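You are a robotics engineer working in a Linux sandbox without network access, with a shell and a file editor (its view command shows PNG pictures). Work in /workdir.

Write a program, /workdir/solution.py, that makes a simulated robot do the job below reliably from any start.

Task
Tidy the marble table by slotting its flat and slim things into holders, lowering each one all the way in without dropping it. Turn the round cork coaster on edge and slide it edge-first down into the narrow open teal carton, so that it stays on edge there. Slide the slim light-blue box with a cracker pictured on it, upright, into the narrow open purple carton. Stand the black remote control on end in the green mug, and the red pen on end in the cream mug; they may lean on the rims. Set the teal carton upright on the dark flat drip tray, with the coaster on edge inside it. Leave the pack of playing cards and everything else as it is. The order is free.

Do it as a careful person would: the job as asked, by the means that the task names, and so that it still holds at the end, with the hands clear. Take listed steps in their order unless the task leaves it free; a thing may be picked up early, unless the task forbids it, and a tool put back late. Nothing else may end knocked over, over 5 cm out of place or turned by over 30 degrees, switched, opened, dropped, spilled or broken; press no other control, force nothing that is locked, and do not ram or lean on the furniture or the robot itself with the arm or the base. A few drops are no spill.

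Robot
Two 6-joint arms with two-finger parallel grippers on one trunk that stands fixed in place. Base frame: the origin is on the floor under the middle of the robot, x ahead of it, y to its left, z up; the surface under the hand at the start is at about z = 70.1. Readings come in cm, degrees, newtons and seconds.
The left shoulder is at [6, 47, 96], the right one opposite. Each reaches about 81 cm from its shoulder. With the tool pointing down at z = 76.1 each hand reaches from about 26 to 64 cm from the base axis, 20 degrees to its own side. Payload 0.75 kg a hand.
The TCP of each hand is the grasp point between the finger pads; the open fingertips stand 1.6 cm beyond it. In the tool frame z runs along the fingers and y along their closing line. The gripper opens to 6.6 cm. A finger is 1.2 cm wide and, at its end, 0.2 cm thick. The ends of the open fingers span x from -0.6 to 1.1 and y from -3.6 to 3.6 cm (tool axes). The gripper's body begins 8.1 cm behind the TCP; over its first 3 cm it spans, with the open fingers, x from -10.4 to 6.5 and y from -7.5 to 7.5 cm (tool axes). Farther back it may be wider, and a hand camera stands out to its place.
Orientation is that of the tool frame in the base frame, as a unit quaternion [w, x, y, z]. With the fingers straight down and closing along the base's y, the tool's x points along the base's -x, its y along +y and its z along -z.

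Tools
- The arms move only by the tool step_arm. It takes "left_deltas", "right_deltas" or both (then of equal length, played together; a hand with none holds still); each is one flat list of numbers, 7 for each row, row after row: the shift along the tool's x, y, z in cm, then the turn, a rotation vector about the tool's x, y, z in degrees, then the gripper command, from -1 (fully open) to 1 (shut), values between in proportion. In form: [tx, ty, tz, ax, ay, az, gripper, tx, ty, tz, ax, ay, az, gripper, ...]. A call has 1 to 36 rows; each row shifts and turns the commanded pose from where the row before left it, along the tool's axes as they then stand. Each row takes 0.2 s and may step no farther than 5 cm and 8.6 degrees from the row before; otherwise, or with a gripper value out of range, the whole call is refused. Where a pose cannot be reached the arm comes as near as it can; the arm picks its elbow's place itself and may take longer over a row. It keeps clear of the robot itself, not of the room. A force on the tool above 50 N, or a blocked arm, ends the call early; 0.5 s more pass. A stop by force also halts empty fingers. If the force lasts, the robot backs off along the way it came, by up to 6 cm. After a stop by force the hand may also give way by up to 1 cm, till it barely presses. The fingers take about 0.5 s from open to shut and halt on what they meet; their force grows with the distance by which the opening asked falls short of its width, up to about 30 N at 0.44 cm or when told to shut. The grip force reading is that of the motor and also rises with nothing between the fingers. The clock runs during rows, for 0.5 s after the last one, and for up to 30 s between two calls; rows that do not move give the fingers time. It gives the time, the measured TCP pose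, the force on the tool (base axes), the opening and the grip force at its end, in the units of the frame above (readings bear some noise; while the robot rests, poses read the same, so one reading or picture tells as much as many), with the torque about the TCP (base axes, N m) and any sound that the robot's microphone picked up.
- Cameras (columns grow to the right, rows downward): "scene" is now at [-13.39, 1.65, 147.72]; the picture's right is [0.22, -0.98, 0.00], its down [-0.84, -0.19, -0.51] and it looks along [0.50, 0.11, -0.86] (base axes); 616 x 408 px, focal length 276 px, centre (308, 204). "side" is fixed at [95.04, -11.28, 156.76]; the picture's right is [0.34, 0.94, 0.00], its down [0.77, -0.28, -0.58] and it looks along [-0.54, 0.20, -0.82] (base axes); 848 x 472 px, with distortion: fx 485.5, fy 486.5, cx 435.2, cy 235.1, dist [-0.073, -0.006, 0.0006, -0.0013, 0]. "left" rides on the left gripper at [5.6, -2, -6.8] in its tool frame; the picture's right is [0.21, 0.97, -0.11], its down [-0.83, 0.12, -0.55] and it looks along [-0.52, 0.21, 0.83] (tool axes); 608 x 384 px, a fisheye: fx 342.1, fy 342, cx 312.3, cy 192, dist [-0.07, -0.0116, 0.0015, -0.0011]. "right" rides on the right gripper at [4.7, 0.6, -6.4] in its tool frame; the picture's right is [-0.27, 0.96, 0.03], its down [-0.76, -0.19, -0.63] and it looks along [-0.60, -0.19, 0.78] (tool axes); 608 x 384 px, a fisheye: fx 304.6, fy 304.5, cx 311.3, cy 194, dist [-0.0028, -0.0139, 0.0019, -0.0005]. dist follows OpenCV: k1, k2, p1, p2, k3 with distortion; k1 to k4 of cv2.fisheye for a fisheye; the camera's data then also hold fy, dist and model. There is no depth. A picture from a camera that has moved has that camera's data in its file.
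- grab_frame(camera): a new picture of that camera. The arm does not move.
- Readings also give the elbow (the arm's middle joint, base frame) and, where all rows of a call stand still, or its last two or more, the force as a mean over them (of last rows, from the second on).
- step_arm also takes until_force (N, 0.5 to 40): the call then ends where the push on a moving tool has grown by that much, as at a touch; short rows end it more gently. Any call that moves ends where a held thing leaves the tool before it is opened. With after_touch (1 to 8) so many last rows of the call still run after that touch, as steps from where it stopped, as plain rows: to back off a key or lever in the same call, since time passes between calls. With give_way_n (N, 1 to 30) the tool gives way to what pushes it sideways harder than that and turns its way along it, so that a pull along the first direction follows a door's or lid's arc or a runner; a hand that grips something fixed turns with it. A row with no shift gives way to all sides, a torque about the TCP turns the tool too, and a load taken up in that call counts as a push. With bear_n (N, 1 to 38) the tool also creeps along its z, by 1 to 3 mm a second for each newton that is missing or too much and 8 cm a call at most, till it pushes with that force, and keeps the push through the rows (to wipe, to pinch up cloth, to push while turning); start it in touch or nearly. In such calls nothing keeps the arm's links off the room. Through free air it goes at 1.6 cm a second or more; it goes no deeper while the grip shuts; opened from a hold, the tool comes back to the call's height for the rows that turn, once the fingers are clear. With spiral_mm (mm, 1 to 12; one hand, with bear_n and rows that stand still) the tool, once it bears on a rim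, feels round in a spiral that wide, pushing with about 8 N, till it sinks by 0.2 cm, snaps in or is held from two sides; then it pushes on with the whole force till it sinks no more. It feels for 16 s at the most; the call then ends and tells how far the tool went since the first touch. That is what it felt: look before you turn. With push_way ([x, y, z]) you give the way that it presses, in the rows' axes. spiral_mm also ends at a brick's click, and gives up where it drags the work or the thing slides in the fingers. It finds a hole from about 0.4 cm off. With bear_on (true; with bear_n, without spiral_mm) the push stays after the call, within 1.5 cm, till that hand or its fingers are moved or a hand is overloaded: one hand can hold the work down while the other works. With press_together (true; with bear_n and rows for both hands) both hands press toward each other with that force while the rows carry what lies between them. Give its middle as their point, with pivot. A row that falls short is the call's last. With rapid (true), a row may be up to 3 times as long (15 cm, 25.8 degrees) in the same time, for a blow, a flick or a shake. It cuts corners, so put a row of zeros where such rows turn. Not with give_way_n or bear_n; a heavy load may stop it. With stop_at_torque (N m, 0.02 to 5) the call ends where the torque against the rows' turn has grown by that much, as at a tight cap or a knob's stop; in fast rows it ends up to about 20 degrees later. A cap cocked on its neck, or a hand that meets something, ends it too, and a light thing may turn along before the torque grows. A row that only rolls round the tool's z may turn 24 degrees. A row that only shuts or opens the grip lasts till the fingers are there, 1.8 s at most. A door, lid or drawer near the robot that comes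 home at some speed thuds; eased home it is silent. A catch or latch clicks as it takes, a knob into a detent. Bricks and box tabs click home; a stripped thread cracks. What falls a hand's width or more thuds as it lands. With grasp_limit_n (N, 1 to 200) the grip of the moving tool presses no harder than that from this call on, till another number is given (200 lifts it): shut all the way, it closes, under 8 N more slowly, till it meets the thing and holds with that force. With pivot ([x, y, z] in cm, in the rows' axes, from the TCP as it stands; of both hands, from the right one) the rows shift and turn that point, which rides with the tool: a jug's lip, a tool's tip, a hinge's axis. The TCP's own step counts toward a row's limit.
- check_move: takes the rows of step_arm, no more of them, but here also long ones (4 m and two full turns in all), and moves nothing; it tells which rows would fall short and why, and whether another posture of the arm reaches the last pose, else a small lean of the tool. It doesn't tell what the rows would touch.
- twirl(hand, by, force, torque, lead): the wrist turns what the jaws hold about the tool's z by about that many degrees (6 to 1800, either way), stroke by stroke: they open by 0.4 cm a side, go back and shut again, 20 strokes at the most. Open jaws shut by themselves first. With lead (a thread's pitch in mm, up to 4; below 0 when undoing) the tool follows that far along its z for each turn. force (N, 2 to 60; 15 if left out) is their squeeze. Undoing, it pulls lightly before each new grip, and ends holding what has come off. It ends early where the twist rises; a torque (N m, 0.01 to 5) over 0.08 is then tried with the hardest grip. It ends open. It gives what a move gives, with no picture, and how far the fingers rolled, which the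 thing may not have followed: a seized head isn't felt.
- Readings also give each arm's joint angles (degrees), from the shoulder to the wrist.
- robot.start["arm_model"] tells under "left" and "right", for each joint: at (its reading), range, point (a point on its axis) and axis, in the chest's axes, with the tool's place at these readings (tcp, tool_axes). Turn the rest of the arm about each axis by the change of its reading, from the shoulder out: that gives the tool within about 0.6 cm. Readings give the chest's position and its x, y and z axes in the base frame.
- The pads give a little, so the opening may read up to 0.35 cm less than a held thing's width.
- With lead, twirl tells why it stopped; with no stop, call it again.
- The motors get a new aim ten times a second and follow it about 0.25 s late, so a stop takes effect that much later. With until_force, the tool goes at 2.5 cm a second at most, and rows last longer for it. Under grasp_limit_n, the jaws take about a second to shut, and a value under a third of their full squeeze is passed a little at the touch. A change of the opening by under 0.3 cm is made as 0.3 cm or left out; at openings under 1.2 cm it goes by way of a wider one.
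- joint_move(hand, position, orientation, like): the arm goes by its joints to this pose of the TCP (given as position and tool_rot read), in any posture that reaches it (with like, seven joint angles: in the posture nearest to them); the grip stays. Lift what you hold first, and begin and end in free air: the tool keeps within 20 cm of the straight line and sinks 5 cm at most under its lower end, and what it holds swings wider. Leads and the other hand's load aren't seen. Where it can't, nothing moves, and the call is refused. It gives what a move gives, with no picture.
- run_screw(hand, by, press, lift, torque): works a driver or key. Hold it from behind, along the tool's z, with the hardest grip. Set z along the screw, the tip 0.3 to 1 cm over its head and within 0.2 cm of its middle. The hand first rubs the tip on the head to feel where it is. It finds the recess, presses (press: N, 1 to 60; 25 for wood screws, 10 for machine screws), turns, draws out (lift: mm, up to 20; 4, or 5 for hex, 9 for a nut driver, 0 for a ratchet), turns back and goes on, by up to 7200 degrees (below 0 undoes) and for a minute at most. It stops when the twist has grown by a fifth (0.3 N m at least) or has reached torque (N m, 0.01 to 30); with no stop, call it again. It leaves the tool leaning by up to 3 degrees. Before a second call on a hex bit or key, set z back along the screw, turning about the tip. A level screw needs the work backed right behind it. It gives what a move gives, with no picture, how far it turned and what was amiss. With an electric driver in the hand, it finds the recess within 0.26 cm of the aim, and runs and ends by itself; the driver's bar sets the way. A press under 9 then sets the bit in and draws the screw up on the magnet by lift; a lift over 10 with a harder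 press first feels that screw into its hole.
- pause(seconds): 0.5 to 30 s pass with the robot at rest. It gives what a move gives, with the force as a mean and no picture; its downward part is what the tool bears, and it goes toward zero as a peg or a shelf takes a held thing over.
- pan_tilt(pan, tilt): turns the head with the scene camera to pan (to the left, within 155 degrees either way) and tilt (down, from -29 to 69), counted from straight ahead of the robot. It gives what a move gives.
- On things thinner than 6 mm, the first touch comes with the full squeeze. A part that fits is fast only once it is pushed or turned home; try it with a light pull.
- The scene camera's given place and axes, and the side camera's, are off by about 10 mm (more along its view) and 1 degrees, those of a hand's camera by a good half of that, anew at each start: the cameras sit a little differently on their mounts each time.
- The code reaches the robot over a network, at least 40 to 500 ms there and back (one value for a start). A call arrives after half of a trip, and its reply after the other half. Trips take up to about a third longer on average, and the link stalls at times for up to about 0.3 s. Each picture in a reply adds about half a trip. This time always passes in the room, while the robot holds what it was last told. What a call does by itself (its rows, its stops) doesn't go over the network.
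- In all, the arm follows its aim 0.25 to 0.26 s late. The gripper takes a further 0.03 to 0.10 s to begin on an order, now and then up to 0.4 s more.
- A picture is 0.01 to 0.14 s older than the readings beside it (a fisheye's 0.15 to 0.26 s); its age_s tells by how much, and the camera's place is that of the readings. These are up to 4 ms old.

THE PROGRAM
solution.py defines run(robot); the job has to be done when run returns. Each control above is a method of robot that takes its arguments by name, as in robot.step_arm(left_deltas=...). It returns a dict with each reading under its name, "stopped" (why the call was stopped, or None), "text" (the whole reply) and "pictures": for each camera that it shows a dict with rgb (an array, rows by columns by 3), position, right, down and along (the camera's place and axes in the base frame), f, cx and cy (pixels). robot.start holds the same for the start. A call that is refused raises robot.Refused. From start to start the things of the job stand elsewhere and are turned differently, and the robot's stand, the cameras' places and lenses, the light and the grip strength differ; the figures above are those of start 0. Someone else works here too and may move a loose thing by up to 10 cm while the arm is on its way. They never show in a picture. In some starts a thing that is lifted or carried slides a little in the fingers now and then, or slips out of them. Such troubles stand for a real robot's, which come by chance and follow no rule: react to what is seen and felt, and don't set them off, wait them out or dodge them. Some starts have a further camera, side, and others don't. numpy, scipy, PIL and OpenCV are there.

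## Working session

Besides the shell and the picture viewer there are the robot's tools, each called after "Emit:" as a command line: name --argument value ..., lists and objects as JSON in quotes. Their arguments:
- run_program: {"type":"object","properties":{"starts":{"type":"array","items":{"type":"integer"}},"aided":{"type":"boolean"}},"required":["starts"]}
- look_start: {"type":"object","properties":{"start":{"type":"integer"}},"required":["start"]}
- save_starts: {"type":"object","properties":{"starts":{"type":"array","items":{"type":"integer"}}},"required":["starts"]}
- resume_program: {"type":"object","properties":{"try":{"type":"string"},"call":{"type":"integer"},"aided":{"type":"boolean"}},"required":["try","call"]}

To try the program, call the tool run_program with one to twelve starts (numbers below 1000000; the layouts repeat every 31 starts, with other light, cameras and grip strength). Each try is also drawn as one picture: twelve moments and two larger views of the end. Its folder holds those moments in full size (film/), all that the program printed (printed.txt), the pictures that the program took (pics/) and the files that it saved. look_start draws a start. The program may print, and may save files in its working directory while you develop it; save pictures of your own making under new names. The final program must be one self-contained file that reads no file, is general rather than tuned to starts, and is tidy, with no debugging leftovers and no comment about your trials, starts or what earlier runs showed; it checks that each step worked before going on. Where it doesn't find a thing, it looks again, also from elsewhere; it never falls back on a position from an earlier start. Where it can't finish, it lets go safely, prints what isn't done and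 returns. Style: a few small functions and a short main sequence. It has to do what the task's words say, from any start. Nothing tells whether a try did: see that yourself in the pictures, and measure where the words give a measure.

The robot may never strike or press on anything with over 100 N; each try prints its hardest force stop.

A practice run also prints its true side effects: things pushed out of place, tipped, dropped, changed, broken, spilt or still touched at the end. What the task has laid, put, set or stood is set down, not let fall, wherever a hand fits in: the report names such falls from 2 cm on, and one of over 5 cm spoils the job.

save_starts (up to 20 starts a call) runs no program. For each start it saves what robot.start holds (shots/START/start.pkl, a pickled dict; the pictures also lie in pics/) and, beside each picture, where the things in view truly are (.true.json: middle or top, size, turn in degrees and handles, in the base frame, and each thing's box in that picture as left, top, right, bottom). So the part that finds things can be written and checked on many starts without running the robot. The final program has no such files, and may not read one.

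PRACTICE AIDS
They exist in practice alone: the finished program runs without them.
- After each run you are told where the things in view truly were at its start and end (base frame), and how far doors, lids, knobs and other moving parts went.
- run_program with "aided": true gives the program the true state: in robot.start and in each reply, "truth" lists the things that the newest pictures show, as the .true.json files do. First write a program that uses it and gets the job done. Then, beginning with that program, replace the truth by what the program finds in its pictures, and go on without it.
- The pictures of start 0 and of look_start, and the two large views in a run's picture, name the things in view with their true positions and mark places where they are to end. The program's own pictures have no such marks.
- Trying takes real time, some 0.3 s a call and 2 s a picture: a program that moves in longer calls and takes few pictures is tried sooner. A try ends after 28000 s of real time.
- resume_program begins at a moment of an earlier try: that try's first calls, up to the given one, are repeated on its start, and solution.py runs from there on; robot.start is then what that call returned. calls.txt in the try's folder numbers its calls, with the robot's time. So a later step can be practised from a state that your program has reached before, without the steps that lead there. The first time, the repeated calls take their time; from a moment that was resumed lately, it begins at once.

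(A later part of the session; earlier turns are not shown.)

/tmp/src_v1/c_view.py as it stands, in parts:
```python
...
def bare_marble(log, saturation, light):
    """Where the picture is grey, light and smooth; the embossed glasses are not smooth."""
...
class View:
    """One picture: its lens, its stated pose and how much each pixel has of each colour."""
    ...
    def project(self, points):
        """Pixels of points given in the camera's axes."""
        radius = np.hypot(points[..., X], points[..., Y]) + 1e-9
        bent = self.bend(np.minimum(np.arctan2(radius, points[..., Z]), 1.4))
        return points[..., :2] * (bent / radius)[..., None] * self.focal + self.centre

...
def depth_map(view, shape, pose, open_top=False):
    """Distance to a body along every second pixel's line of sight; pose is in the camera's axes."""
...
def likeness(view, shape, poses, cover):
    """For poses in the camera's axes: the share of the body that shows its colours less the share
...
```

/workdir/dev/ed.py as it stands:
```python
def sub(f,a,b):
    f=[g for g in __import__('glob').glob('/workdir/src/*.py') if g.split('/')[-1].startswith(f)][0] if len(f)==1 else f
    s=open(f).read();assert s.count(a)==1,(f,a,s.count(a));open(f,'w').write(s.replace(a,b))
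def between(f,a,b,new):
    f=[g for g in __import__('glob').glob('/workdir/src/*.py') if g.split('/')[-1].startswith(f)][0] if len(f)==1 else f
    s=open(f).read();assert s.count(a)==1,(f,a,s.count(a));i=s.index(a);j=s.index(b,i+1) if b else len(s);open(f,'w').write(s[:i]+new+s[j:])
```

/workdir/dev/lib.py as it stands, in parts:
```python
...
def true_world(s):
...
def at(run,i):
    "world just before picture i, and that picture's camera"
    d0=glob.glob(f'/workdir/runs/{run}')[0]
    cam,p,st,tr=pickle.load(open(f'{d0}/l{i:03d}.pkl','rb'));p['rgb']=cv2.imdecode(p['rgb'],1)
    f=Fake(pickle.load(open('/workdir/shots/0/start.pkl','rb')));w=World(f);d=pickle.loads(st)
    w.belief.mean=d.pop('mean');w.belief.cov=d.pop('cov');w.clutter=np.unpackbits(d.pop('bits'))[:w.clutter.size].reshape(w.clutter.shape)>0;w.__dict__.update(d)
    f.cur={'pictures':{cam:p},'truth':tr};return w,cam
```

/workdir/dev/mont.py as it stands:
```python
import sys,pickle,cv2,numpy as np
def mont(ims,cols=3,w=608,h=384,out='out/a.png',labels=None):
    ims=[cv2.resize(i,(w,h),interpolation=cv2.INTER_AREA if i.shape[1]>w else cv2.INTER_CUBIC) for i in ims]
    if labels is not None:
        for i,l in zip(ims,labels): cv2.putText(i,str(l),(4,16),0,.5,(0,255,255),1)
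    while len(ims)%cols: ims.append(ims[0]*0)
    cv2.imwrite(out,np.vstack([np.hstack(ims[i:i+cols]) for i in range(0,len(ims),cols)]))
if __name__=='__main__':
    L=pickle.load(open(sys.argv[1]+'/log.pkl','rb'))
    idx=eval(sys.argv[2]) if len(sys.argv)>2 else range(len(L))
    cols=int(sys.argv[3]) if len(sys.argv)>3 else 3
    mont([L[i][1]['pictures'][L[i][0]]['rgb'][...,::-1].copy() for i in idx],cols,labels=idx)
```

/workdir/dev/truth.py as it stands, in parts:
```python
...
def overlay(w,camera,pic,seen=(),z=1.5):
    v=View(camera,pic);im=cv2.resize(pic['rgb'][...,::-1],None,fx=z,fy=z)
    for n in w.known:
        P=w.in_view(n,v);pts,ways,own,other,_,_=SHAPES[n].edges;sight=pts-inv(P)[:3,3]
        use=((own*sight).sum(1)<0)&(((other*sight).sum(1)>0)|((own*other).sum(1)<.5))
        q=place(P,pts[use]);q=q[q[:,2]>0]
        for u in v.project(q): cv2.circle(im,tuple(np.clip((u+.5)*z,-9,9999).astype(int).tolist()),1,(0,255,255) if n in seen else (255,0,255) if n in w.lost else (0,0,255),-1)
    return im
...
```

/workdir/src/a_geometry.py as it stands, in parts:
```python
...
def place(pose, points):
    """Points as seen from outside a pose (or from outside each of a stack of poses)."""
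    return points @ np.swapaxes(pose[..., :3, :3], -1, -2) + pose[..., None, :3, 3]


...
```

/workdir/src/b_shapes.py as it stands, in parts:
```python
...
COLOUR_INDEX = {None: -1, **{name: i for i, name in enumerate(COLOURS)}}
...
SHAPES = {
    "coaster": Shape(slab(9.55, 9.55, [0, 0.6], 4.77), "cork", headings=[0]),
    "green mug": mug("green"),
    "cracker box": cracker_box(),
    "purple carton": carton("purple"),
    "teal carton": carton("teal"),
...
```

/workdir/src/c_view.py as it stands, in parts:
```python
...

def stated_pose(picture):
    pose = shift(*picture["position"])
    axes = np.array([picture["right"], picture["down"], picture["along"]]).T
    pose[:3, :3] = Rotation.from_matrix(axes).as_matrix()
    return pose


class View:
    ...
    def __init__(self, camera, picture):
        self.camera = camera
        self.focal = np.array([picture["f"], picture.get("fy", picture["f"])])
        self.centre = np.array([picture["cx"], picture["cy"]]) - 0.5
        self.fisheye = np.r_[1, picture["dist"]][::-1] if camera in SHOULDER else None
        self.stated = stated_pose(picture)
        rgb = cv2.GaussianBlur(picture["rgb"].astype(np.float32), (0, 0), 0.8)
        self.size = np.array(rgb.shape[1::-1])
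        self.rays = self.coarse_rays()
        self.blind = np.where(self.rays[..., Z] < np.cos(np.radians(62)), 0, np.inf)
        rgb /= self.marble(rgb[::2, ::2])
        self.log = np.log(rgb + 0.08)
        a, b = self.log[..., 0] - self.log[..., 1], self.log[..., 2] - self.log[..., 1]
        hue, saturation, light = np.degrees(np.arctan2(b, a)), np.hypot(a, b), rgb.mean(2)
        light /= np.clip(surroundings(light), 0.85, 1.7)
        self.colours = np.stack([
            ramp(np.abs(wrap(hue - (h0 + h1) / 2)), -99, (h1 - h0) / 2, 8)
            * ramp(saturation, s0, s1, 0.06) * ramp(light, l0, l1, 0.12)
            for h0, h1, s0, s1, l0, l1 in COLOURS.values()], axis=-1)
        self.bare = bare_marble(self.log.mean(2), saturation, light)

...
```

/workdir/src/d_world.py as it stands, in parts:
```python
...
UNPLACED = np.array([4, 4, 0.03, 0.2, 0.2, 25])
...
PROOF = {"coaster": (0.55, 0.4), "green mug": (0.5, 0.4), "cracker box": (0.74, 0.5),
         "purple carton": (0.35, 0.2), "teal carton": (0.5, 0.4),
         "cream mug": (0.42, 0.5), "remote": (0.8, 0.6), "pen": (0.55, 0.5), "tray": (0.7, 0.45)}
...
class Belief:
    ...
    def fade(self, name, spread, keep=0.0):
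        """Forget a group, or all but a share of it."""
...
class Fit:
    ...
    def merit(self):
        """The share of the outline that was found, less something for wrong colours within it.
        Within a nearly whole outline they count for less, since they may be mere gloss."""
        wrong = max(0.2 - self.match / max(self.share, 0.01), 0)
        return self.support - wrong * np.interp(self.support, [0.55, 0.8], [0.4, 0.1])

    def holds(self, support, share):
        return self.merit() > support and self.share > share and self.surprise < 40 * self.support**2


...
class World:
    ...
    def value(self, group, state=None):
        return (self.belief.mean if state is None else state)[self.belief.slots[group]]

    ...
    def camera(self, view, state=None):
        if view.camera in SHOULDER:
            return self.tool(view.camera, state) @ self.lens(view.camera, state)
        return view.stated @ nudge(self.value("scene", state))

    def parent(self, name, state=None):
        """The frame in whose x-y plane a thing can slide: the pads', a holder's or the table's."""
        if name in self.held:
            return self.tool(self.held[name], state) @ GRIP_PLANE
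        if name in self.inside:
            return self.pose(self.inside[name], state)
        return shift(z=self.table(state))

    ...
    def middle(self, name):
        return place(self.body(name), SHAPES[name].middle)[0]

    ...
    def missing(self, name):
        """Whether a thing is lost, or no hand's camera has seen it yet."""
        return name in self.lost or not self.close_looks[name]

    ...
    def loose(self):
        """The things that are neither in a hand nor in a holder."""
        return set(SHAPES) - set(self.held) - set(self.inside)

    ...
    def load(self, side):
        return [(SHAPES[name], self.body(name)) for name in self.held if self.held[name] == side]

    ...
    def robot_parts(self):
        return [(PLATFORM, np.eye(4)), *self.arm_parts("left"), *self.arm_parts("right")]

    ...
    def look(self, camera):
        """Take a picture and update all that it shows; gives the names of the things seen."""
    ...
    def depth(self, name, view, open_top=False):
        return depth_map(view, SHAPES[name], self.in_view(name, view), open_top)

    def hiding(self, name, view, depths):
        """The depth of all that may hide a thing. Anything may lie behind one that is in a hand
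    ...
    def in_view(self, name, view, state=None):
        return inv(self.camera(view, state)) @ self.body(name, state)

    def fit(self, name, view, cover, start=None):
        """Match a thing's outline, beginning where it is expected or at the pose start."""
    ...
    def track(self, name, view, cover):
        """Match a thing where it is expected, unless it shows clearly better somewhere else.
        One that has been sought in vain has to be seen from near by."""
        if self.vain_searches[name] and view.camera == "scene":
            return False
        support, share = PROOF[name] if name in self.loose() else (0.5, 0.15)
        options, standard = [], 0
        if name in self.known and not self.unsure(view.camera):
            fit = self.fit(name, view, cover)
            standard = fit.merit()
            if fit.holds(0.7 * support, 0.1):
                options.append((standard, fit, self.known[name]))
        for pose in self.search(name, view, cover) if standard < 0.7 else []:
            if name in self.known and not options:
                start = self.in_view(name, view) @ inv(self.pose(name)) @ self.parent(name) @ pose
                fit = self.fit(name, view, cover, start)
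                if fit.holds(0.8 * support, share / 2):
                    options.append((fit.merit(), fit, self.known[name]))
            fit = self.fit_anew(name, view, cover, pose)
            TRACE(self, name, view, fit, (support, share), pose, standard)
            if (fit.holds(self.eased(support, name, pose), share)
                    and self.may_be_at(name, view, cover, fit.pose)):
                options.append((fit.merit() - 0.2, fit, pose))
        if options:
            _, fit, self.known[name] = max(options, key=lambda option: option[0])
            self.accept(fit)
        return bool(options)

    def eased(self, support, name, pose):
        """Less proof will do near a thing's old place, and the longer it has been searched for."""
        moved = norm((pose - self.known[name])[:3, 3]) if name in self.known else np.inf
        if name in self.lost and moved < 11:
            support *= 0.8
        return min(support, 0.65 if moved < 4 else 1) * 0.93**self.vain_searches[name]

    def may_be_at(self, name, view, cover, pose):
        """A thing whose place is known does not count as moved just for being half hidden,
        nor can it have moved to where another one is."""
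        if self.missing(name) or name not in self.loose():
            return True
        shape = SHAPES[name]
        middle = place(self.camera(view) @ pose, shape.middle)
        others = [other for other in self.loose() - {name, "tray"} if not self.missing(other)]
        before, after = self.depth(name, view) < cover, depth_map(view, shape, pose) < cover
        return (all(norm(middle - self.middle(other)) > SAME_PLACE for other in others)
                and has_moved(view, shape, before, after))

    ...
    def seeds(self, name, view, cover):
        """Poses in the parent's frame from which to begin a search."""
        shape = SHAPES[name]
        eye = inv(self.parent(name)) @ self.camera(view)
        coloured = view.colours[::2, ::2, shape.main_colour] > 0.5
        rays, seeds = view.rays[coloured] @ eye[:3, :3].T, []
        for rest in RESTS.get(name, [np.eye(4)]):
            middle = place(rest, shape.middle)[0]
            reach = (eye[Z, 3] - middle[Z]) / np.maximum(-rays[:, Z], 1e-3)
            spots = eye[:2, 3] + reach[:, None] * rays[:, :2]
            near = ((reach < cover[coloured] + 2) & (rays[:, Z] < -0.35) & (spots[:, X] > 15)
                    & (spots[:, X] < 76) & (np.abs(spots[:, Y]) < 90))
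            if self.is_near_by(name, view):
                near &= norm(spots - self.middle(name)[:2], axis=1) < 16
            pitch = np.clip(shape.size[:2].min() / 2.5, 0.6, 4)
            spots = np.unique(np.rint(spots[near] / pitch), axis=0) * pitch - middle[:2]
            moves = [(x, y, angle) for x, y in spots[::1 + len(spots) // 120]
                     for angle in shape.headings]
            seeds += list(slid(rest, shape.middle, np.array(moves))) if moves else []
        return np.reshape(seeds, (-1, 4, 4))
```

View /workdir/out/a.png

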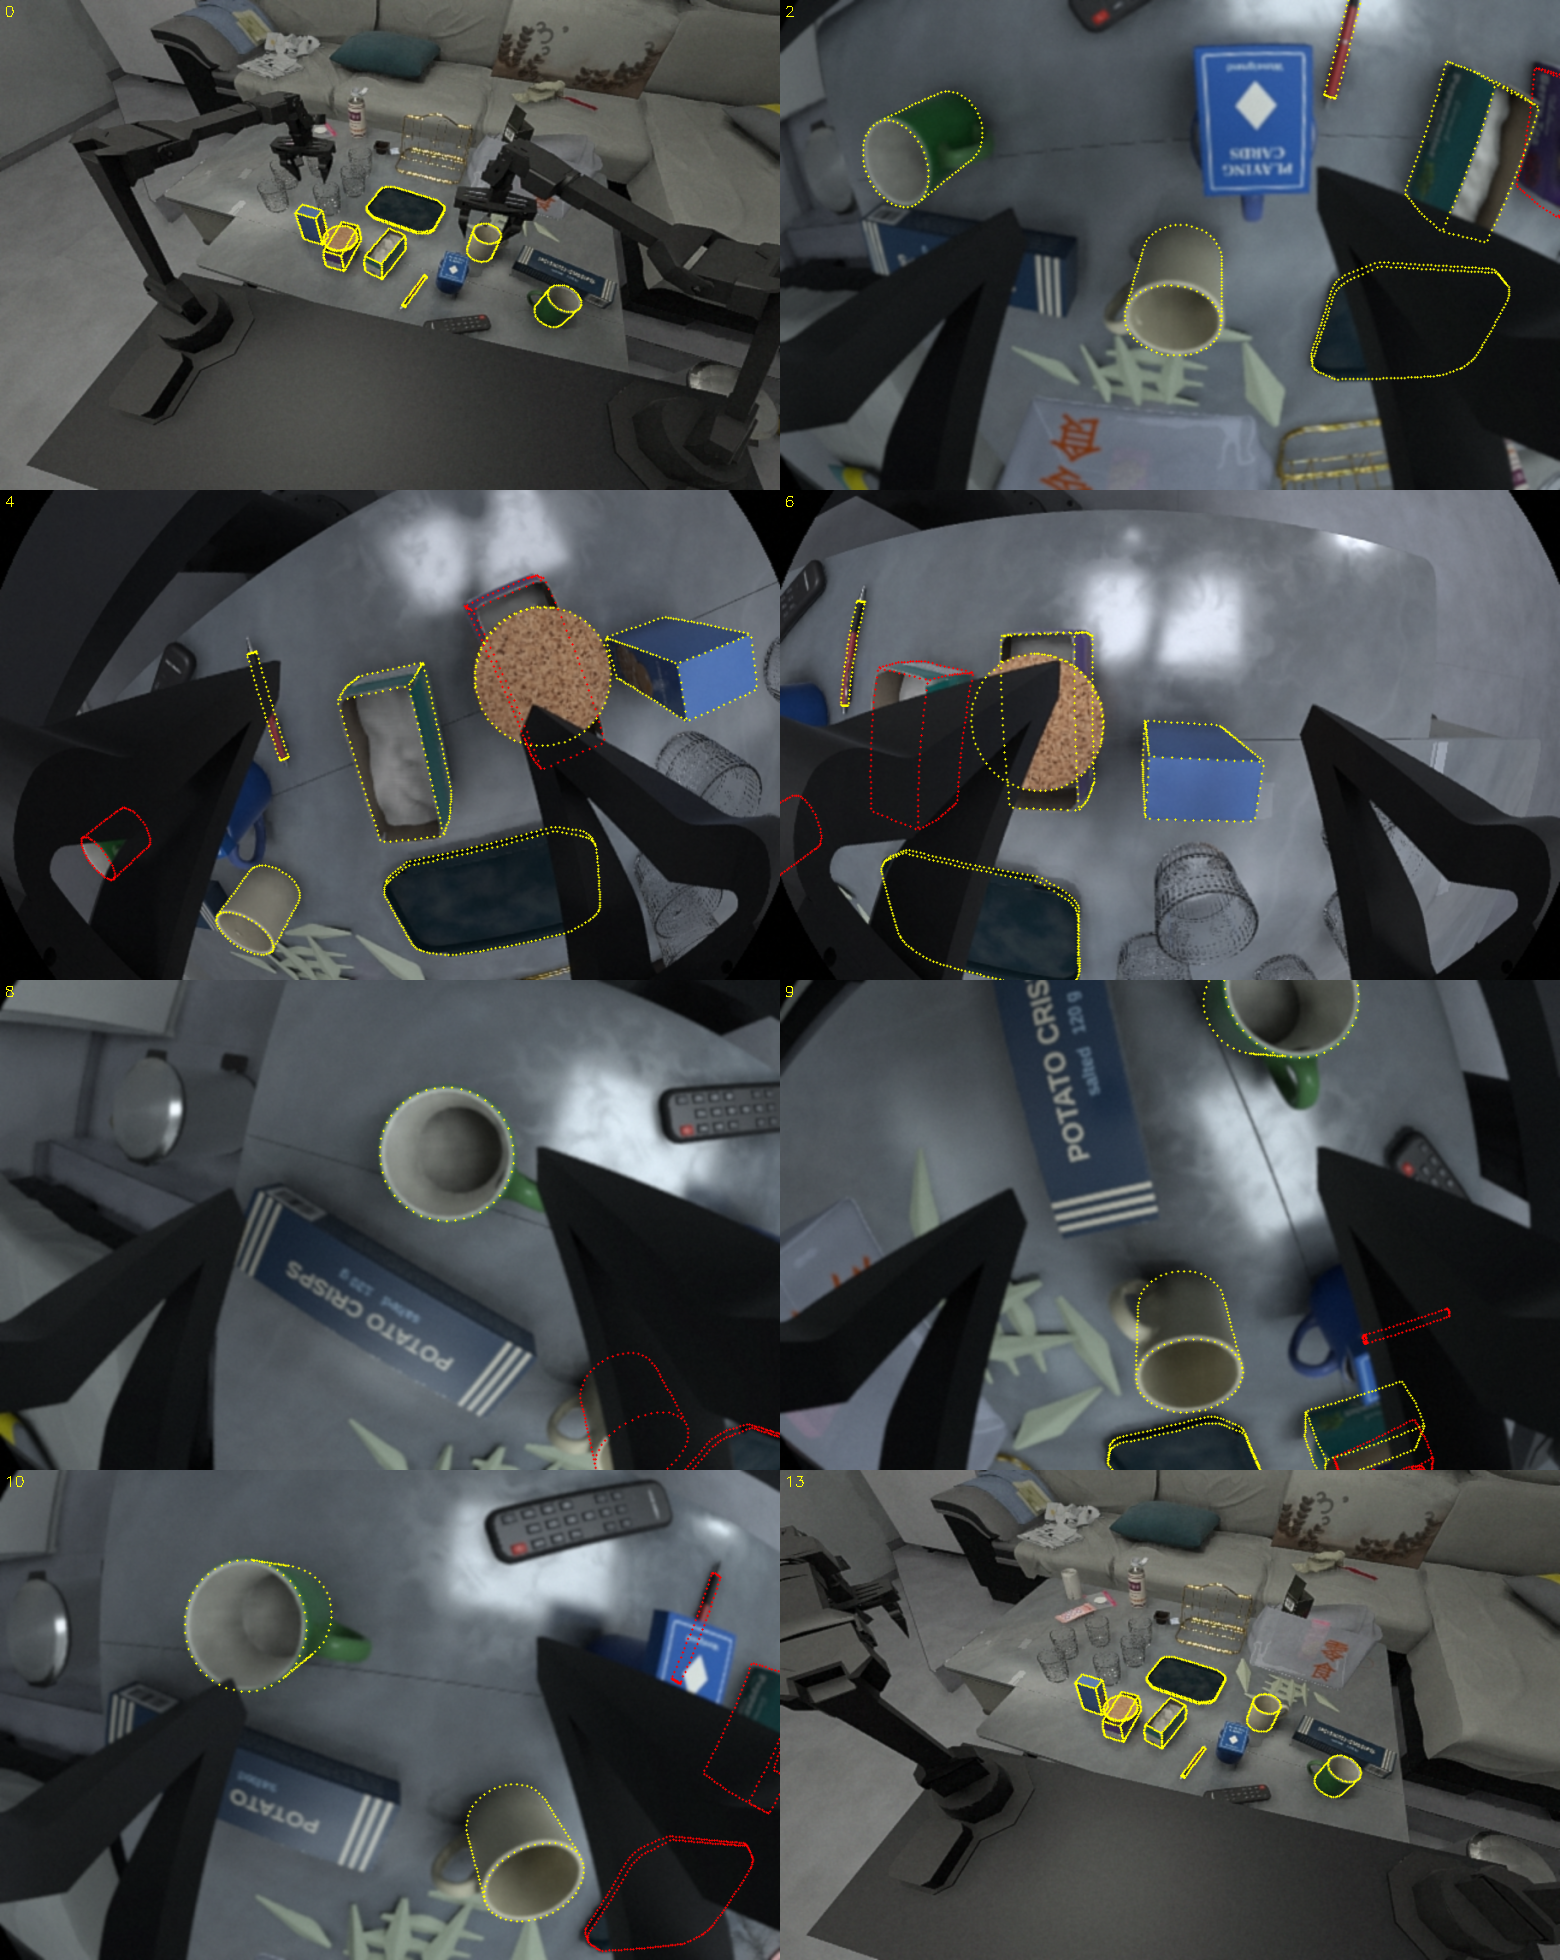

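```bash
cd /workdir && export OMP_NUM_THREADS=1 && ls -d runs/* | sed 's/_.*//' | sort | uniq -c | tail -14; ls runs/03[0-8]*/l000.pkl | wc -l; df -h /workdir | tail -1; cat > dev/recall.py <<'E'
# find one thing from scratch in survey pictures: recall and false finds
exec(open('/workdir/dev/lib.py').read())
import os
from multiprocessing import Pool
name=sys.argv[1]
def TRACE(w,n,view,fit,proof,pose,std): TR.append((place(w.parent(n)@pose,SHAPES[n].middle)[0],fit.merit(),fit.share,fit.match))
def one(d):
    global TR
    run=os.path.basename(d);out=[]
    ref=None
    for j in (14,30,45,55,65):
        try: r,_=at(run,j)
        except Exception: break
        if name in r.known and name in r.loose()-r.lost and norm((r.middle(name)-true_world(int(run[9:])%31).middle(name))[:2])<8: ref=r;break
    if ref is None: return out
    for i in range(3,14):
        w,cam=at(run,i);w.look(cam);v=w.views[cam]
        w.known[name]=ref.known[name];w.belief.mean[w.belief.slots[name]]=ref.value(name);true=w.middle(name)
        depths={n:w.depth(n,v) for n in w.known if n not in w.lost and n!=name};depths['robot']=w.cover(v,w.robot_parts())
        cover=w.hiding(name,v,depths);share=likeness(v,SHAPES[name],w.in_view(name,v),cover)[1]
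        del w.known[name];w.lost.discard(name);del w.close_looks[name];w.belief.fade(name,UNPLACED);TR=[]
        got=w.track(name,v,cover);ok=got and norm(w.middle(name)-true)<3.5
        t=[m for p,m,s,_ in TR if norm(p-true)<3.5];f=[m for p,m,s,_ in TR if norm(p-true)>6 and s>PROOF[name][1]]
        out.append((run,i,cam,share,got,ok,max(t,default=-1),max(f,default=0)))
    return out
TR=[]
D=[d for d in sorted(sum((glob.glob('/workdir/runs/'+p) for p in sys.argv[2].split(',')),[])) if os.path.exists(d+'/l014.pkl')]
R=sum(Pool(2).map(one,D,1),[]);pickle.dump(R,open('out/recall.pkl','wb'))
for kind in (0,1):
    S=[r for r in R if (r[2]=='scene')==kind];V=[r for r in S if r[3]>0.85]
    print(name,'scene' if kind else 'hand','visible',len(V),'found',sum(r[5] for r in V),'unproposed',sum(r[6]==-1 for r in V),'| of',len(S),'false',sum(r[4] and not r[5] for r in S),'false merit>85%',sum(r[7]>0.85*PROOF[name][0] for r in S))
    print('  missed',' '.join(f'{r[0][:3]}_{r[0][9:]}:{r[1]}({r[6]:.2f})' for r in V if not r[5])[:500])
    print('  false',' '.join(f'{r[0][:3]}_{r[0][9:]}:{r[1]}' for r in S if r[4] and not r[5])[:300])
E
time python3 dev/recall.py remote '039*,043*' 2>&1 | tail
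```

```text
      1 runs/030
     12 runs/031
      1 runs/032
      1 runs/033
      1 runs/034
     12 runs/035
      1 runs/036
      1 runs/037
      1 runs/038
     12 runs/039
      1 runs/040
      1 runs/041
      1 runs/042
     12 runs/043
24
/dev/vda        252G   14G   68G  17% /
remote hand visible 105 found 49 unproposed 40 | of 240 false 0 false merit>85% 9
  missed 039_127:7(0.68) 039_127:8(0.17) 039_131:8(0.60) 039_131:11(-1.00) 039_132:9(-1.00) 039_132:12(-1.00) 039_133:3(0.80) 039_134:4(0.73) 039_135:7(-1.00) 039_135:10(-1.00) 039_136:3(0.76) 039_136:7(-1.00) 039_136:10(-1.00) 039_137:3(-1.00) 039_137:4(-1.00) 039_137:5(-1.00) 039_137:6(-1.00) 039_137:12(0.60) 039_138:10(-1.00) 039_139:6(-1.00) 039_139:11(-1.00) 039_140:10(-1.00) 039_140:11(-1.00) 039_140:12(-1.00) 039_9:8(-1.00) 039_9:10(-1.00) 043_127:8(0.15) 043_127:10(-1.00) 043_132:4(0.80) 043_132:
  false 
remote scene visible 14 found 10 unproposed 3 | of 24 false 0 false merit>85% 8
  missed 039_127:13(0.73) 043_127:13(-1.00) 043_143:13(-1.00) 043_9:13(-1.00)
  false 
real	3m6.846s
user	6m0.151s
sys	0m1.610s
```

```bash
cd /workdir && export OMP_NUM_THREADS=1 && cat > dev/mkset.py <<'E'
# cache cases for the from-scratch benchmark: world after the look, picture, true place
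exec(open('/workdir/dev/lib.py').read())
import os
from multiprocessing import Pool
def one(d):
    run=os.path.basename(d);refs={};T=true_world(int(run[9:])%31)
    for j in (13,30,45,55,65):
        try: r,_=at(run,j)
        except Exception: break
        for name in set(r.known)&r.loose()-r.lost-set(refs):
            if norm((r.middle(name)-T.middle(name))[:2])<5: refs[name]=(r.known[name],r.value(name))
    out=[]
    for i in range(3,14):
        w,cam=at(run,i);w.look(cam);v=w.views[cam]
        for name,(k,val) in refs.items():
            if name not in w.known or name in w.lost or norm((w.known[name]-k)[:2,3])>3:
                w.known[name]=k;w.belief.mean[w.belief.slots[name]]=val;w.lost.discard(name)
        depths={n:w.depth(n,v) for n in w.known if n not in w.lost};depths['robot']=w.cover(v,w.robot_parts())
        shares={n:likeness(v,SHAPES[n],w.in_view(n,v),w.hiding(n,v,depths))[1] for n in refs}
        out.append((run,i,w.belief.mean,w.belief.cov,w.known,w.lost,shares))
    return out
D=[d for d in sorted(sum((glob.glob('/workdir/runs/'+p) for p in sys.argv[1].split(',')),[])) if os.path.exists(d+'/l014.pkl')]
pickle.dump(sum(Pool(2).map(one,D,1),[]),open('out/set.pkl','wb'))
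E
time python3 dev/mkset.py '031*,035*,039*,043*' 2>&1 | tail -3
cat >> dev/lib.py <<'E'
def case(c):
    run,i,mean,cov,known,lost,shares=c
    w,cam=at(run,i);w.belief.mean,w.belief.cov,w.known,w.lost=mean.copy(),cov.copy(),dict(known),set(lost)
    w.views[cam]=v=View(cam,w.robot.cur['pictures'][cam]);return w,v
E
cat > dev/crops.py <<'E'
exec(open('/workdir/dev/lib.py').read())
S={(c[0],c[1]):c for c in pickle.load(open('out/set.pkl','rb'))};R=pickle.load(open('out/recall.pkl','rb'));name=sys.argv[1]
V=[r for r in R if r[3]>0.85 and not r[5] and r[6]<float(sys.argv[2]) and r[:2] in S];V=V[::max(1,len(V)//24)][:24];ims=[];lab=[]
for r in V:
    w,v=case(S[r[:2]]);uv=v.project(place(w.in_view(name,v),SHAPES[name].corners));c=uv.mean(0);h=np.ptp(uv,axis=0).max()*0.7
    M=np.array([[128/h,0,128-c[0]*128/h],[0,128/h,128-c[1]*128/h]])
    a=cv2.warpAffine(w.robot.cur['pictures'][v.camera]['rgb'][...,::-1],M,(256,256));k=v.colours
    b=cv2.warpAffine((255*np.dstack([k[...,COLOUR_INDEX['marble']],0*k[...,0],k[...,SHAPES[name].main_colour]])).astype(np.uint8),M,(256,256))
    ims.append(np.hstack([cv2.convertScaleAbs(a,alpha=1.3),b]));lab.append(f'{r[0][:3]}_{r[0][9:]}:{r[1]} {r[6]:.2f}')
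mont(ims,4,400,200,labels=lab)
E
python3 dev/crops.py remote 0.3
```

```text
real	5m19.707s
user	10m18.006s
sys	0m2.935s
```

View /workdir/out/a.png

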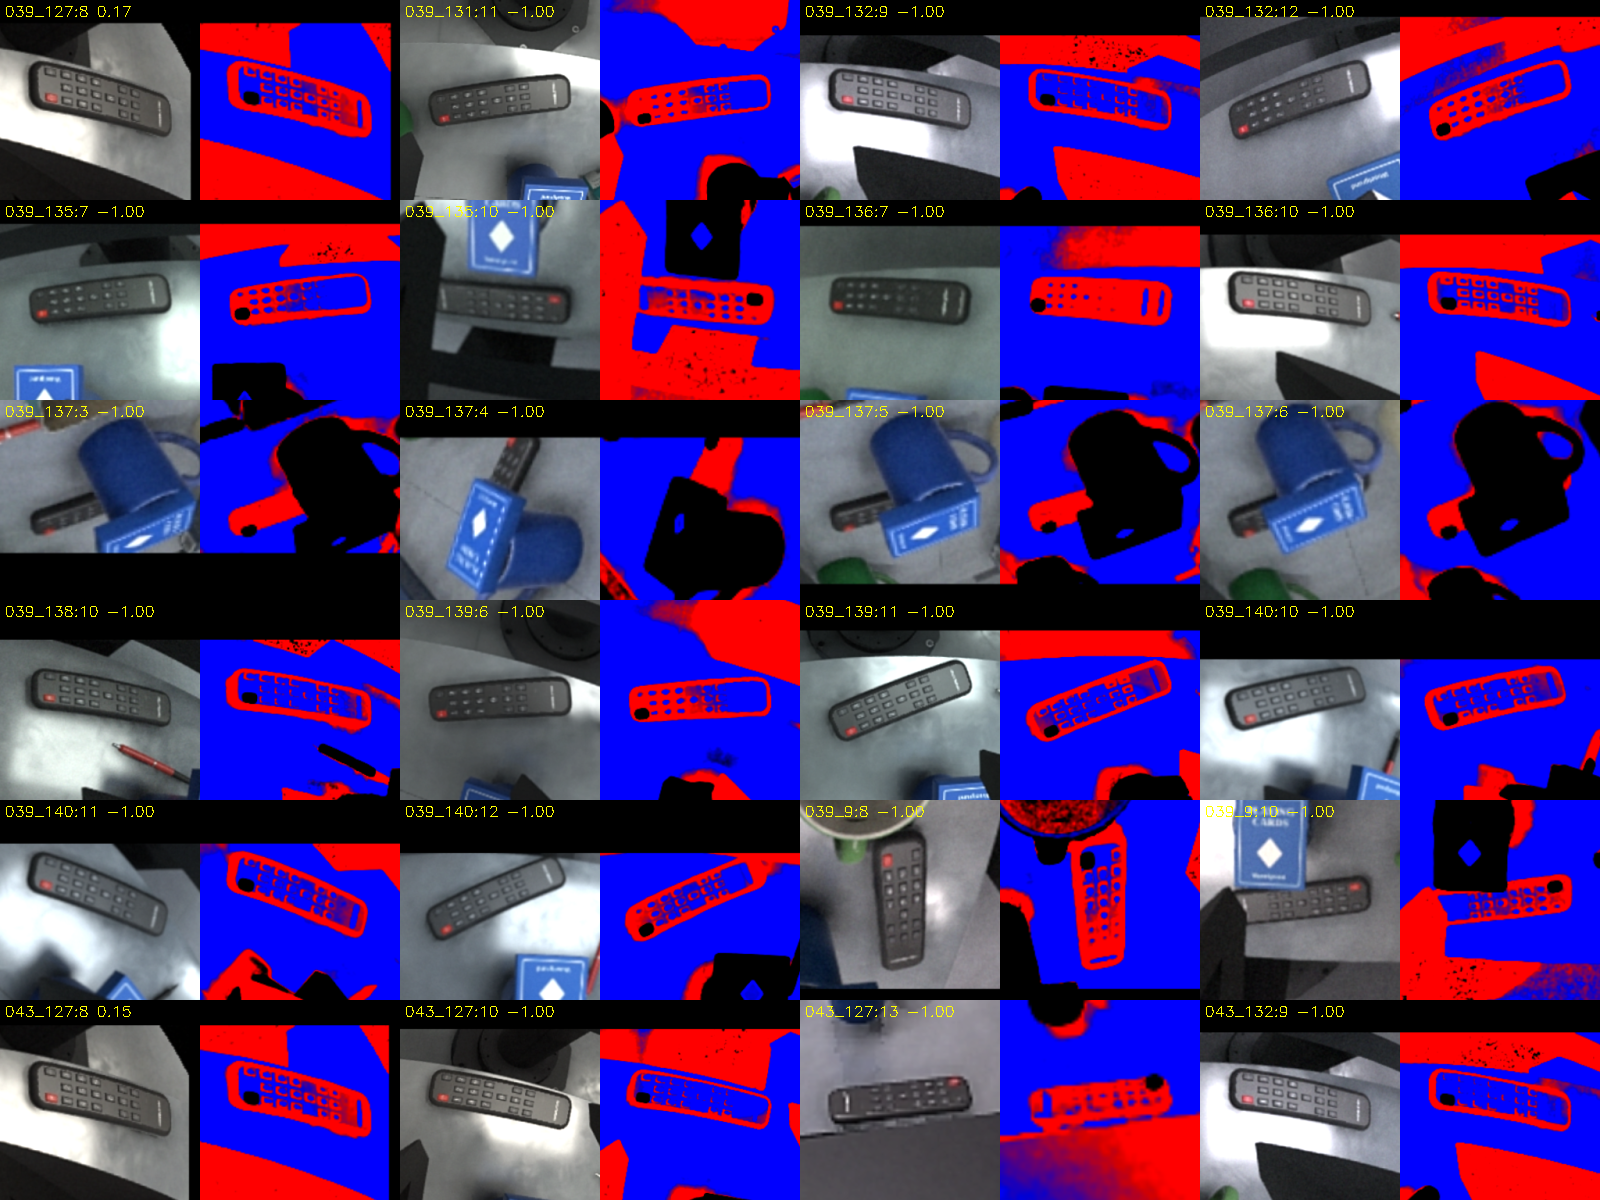

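```bash
cd /workdir && export OMP_NUM_THREADS=1 && cat > dev/recall.py <<'E'
# find things from scratch in survey pictures: recall and false finds
exec(open('/workdir/dev/lib.py').read())
from multiprocessing import Pool
def TRACE(w,n,view,fit,proof,pose,std): TR.append((place(w.parent(n)@pose,SHAPES[n].middle)[0],fit.merit(),fit.share,fit.match))
def one(c):
    global TR
    w0,v=case(c);out=[]
    D={n:w0.depth(n,v) for n in w0.known if n not in w0.lost};D['robot']=w0.cover(v,w0.robot_parts())
    for name in set(names)&set(c[6]):
        w=copy(w0);w.known=dict(w0.known);w.belief=deepcopy(w0.belief);true=w.middle(name);cover=w.hiding(name,v,D)
        std=w.fit(name,v,cover).merit()
        del w.known[name];del w.close_looks[name];w.belief.fade(name,UNPLACED);TR=[]
        got=w.track(name,v,cover);ok=got and norm(w.middle(name)-true)<3.5
        t=[m for p,m,s,_ in TR if norm(p-true)<3.5];f=[m for p,m,s,_ in TR if norm(p-true)>6 and s>PROOF[name][1]]
        out.append((c[0],c[1],v.camera,c[6][name],got,ok,max(t,default=-1),max(f,default=0),name,std))
    return out
TR=[];names=list(SHAPES) if sys.argv[1]=='all' else sys.argv[1].split(',')
R=sum(Pool(2).map(one,pickle.load(open('out/set.pkl','rb')),4),[]);pickle.dump(R,open('out/recall.pkl','wb'))
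for name,kind in product(names,(0,1)):
    S=[r for r in R if (r[2]=='scene')==kind and r[8]==name];V=[r for r in S if r[3]>0.85]
    print(name,'scene' if kind else 'hand','visible',len(V),'found',sum(r[5] for r in V),'unproposed',sum(r[6]==-1 for r in V),'tracked',sum(r[9]>0.7*PROOF[name][0] for r in V),'mean %.3f'%np.mean([r[9] for r in V] or [0]),'| of',len(S),'false',sum(r[4] and not r[5] for r in S),'near',sum(r[7]>0.85*PROOF[name][0] for r in S),' '.join(f'{r[0][:3]}_{r[0][9:]}:{r[1]}' for r in S if r[4] and not r[5])[:100])
E
time python3 dev/recall.py remote | tail -3
python3 - <<'E'
exec(open('dev/ed.py').read())
sub('c','''def stated_pose(''','''def gloss(black):
    """The small patches that black encloses."""
    _, patches, stats, _ = cv2.connectedComponentsWithStats(np.uint8(black < 0.5), connectivity=4)
    small = (patches > 0) & (stats[patches, cv2.CC_STAT_AREA] < 0.025 * black.size)
    return cv2.dilate(np.uint8(small), np.ones((3, 3)))


def stated_pose(''')
sub('c','''        self.bare = bare_marble(''','''        black = self.colours[..., COLOUR_INDEX["black"]]
        black += gloss(black) * np.minimum(self.colours[..., COLOUR_INDEX["marble"]], 1 - black)
        self.bare = bare_marble(''')
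E
time python3 dev/recall.py remote | tail -3; python3 dev/crops.py remote 0.8
```

```text
remote hand visible 203 found 92 unproposed 81 tracked 193 mean 0.821 | of 480 false 0 near 17 
remote scene visible 29 found 16 unproposed 9 tracked 29 mean 0.847 | of 48 false 0 near 17 
remote hand visible 203 found 149 unproposed 21 tracked 197 mean 0.837 | of 480 false 2 near 18 031_54:4 031_54:5
remote scene visible 29 found 15 unproposed 11 tracked 29 mean 0.854 | of 48 false 0 near 8 
real	1m35.192s
user	3m2.523s
sys	0m2.882s

real	1m35.707s
user	3m5.487s
sys	0m1.047s
```

View /workdir/out/a.png

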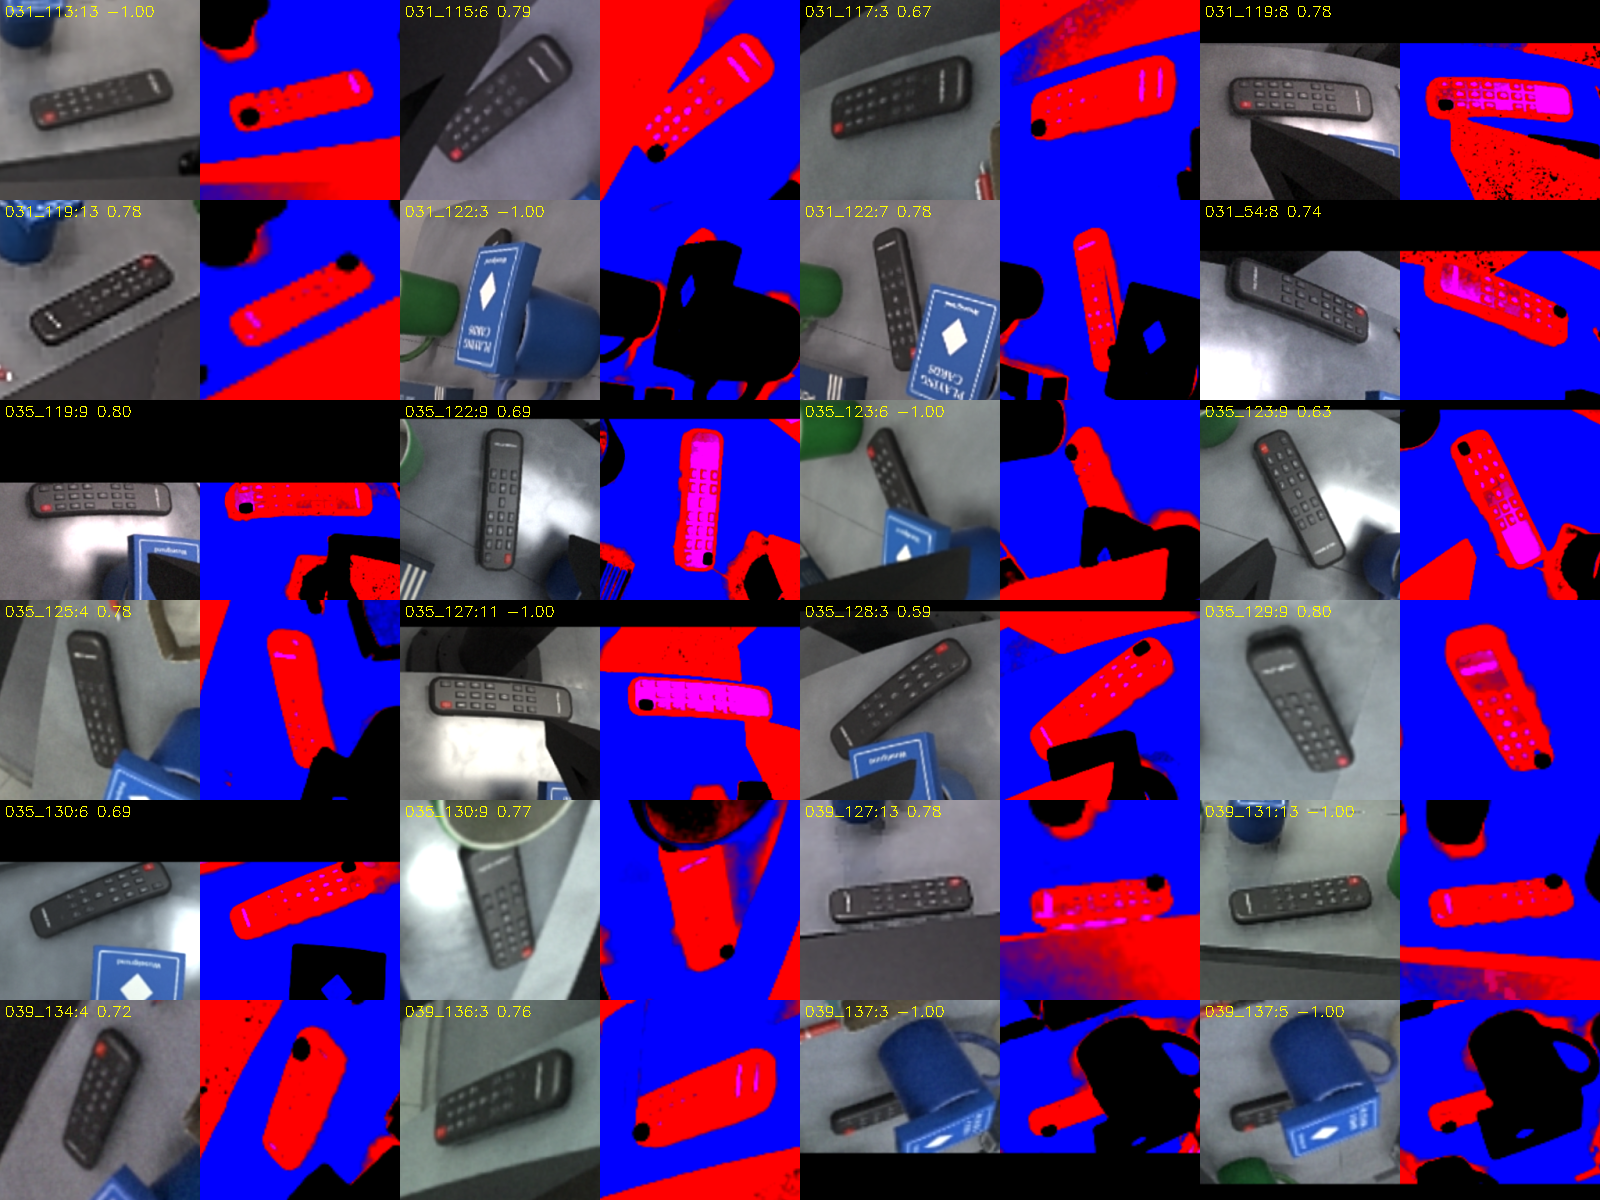

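```bash
cd /workdir && export OMP_NUM_THREADS=1 && python3 - <<'E'
exec(open('dev/ed.py').read())
sub('d','''            moves = [(x, y, angle) for x, y in spots[::1 + len(spots) // 120]
                     for angle in shape.headings]
''','''            spots = spots[::1 + len(spots) * len(shape.headings) // 5400]
            moves = [(x, y, angle) for x, y in spots for angle in shape.headings]
''')
E
time python3 dev/recall.py remote | tail -3; cat > dev/false.py <<'E'
exec(open('/workdir/dev/lib.py').read())
S={(c[0],c[1]):c for c in pickle.load(open('out/set.pkl','rb'))};R=pickle.load(open('out/recall.pkl','rb'));ims=[];lab=[]
def TRACE(*a): pass
for r in [r for r in R if r[4] and not r[5] and (len(sys.argv)<2 or r[8]==sys.argv[1])][:20]:
    w,v=case(S[r[:2]]);name=r[8];D={n:w.depth(n,v) for n in w.known if n not in w.lost};D['robot']=w.cover(v,w.robot_parts());cover=w.hiding(name,v,D)
    del w.known[name];del w.close_looks[name];w.belief.fade(name,UNPLACED);w.track(name,v,cover)
    ims.append(overlay(w,v.camera,w.robot.cur['pictures'][v.camera],{name}));lab.append(f'{r[0][:3]}_{r[0][9:]}:{r[1]} {name} {r[7]:.2f} {w.middle(name)[:2].round()}')
mont(ims,4,400,260,labels=lab)
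E
python3 dev/false.py
```

```text
remote hand visible 203 found 155 unproposed 19 tracked 197 mean 0.837 | of 480 false 1 near 14 031_54:5
remote scene visible 29 found 22 unproposed 3 tracked 29 mean 0.854 | of 48 false 0 near 11 
real	2m0.932s
user	3m51.341s
sys	0m2.198s
```

View /workdir/out/a.png

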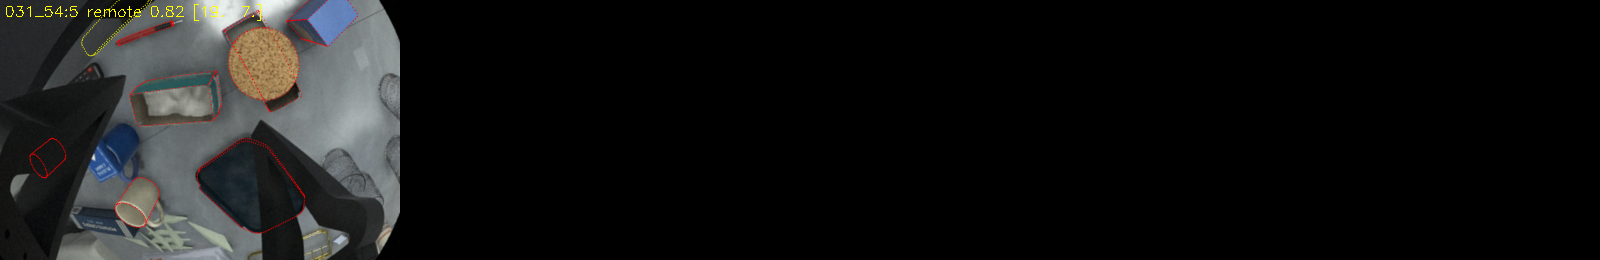

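```bash
cd /workdir && export OMP_NUM_THREADS=1 && python3 - <<'E'
exec(open('dev/ed.py').read())
sub('d','''            if (fit.holds(self.eased(support, name, pose), share)''','''            if (fit.holds(self.eased(support, name, view, pose), share)''')
between('d','    def eased(','    def may_be_at(','''    def eased(self, support, name, view, pose):
        """Less proof will do near a thing's old place, and the longer it has been searched for.
        A red key tells the remote from a shadow."""
        moved = norm((pose - self.known[name])[:3, 3]) if name in self.known else np.inf
        if name == "remote" and self.missing(name):
            depth = depth_map(view, SHAPES[name], inv(self.camera(view)) @ self.parent(name) @ pose)
            red = view.colours[::2, ::2, COLOUR_INDEX["red"]][np.isfinite(depth)]
            support += -0.1 if (red > 0.5).any() else 0.1
        if name in self.lost and moved < 11:
            support *= 0.8
        return min(support, 0.65 if moved < 4 else 1) * 0.93**self.vain_searches[name]

''')
E
time python3 dev/recall.py all | tail -20; python3 dev/false.py
```

```text
coaster hand visible 137 found 136 unproposed 1 tracked 137 mean 0.908 | of 480 false 0 near 0 
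coaster scene visible 48 found 48 unproposed 0 tracked 48 mean 0.907 | of 48 false 0 near 0 
green mug hand visible 206 found 197 unproposed 1 tracked 204 mean 0.718 | of 460 false 2 near 3 039_136:4 043_143:5
green mug scene visible 45 found 45 unproposed 0 tracked 45 mean 0.690 | of 46 false 0 near 0 
cracker box hand visible 92 found 79 unproposed 2 tracked 92 mean 0.864 | of 470 false 0 near 3 
cracker box scene visible 45 found 42 unproposed 0 tracked 45 mean 0.874 | of 47 false 0 near 18 
purple carton hand visible 3 found 1 unproposed 1 tracked 1 mean 0.111 | of 480 false 9 near 5 035_122:5 035_124:4 035_128:10 039_136:5 039_136:7 039_137:7 039_139:6 039_139:10 043_135:7
purple carton scene visible 0 found 0 unproposed 0 tracked 0 mean 0.000 | of 48 false 0 near 0 
teal carton hand visible 170 found 157 unproposed 11 tracked 169 mean 0.812 | of 480 false 3 near 0 035_117:4 035_124:9 043_146:7
teal carton scene visible 48 found 48 unproposed 0 tracked 48 mean 0.806 | of 48 false 0 near 1 
cream mug hand visible 243 found 228 unproposed 0 tracked 243 mean 0.734 | of 450 false 22 near 49 031_114:9 031_115:9 031_118:9 035_117:10 035_122:10 035_124:8 035_124:10 035_125:8 035_127:8 035_128
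cream mug scene visible 45 found 44 unproposed 1 tracked 45 mean 0.650 | of 45 false 1 near 11 031_121:13
remote hand visible 203 found 170 unproposed 19 tracked 197 mean 0.837 | of 480 false 0 near 14 
remote scene visible 29 found 26 unproposed 3 tracked 29 mean 0.854 | of 48 false 0 near 11 
pen hand visible 211 found 201 unproposed 8 tracked 203 mean 0.771 | of 480 false 1 near 0 039_127:10
pen scene visible 36 found 36 unproposed 0 tracked 36 mean 0.808 | of 48 false 0 near 1 
tray hand visible 136 found 134 unproposed 0 tracked 136 mean 0.921 | of 480 false 3 near 6 043_142:4 043_143:4 043_147:9
tray scene visible 48 found 48 unproposed 0 tracked 48 mean 0.942 | of 48 false 0 near 3 
real	5m29.223s
user	10m47.905s
sys	0m0.819s
```

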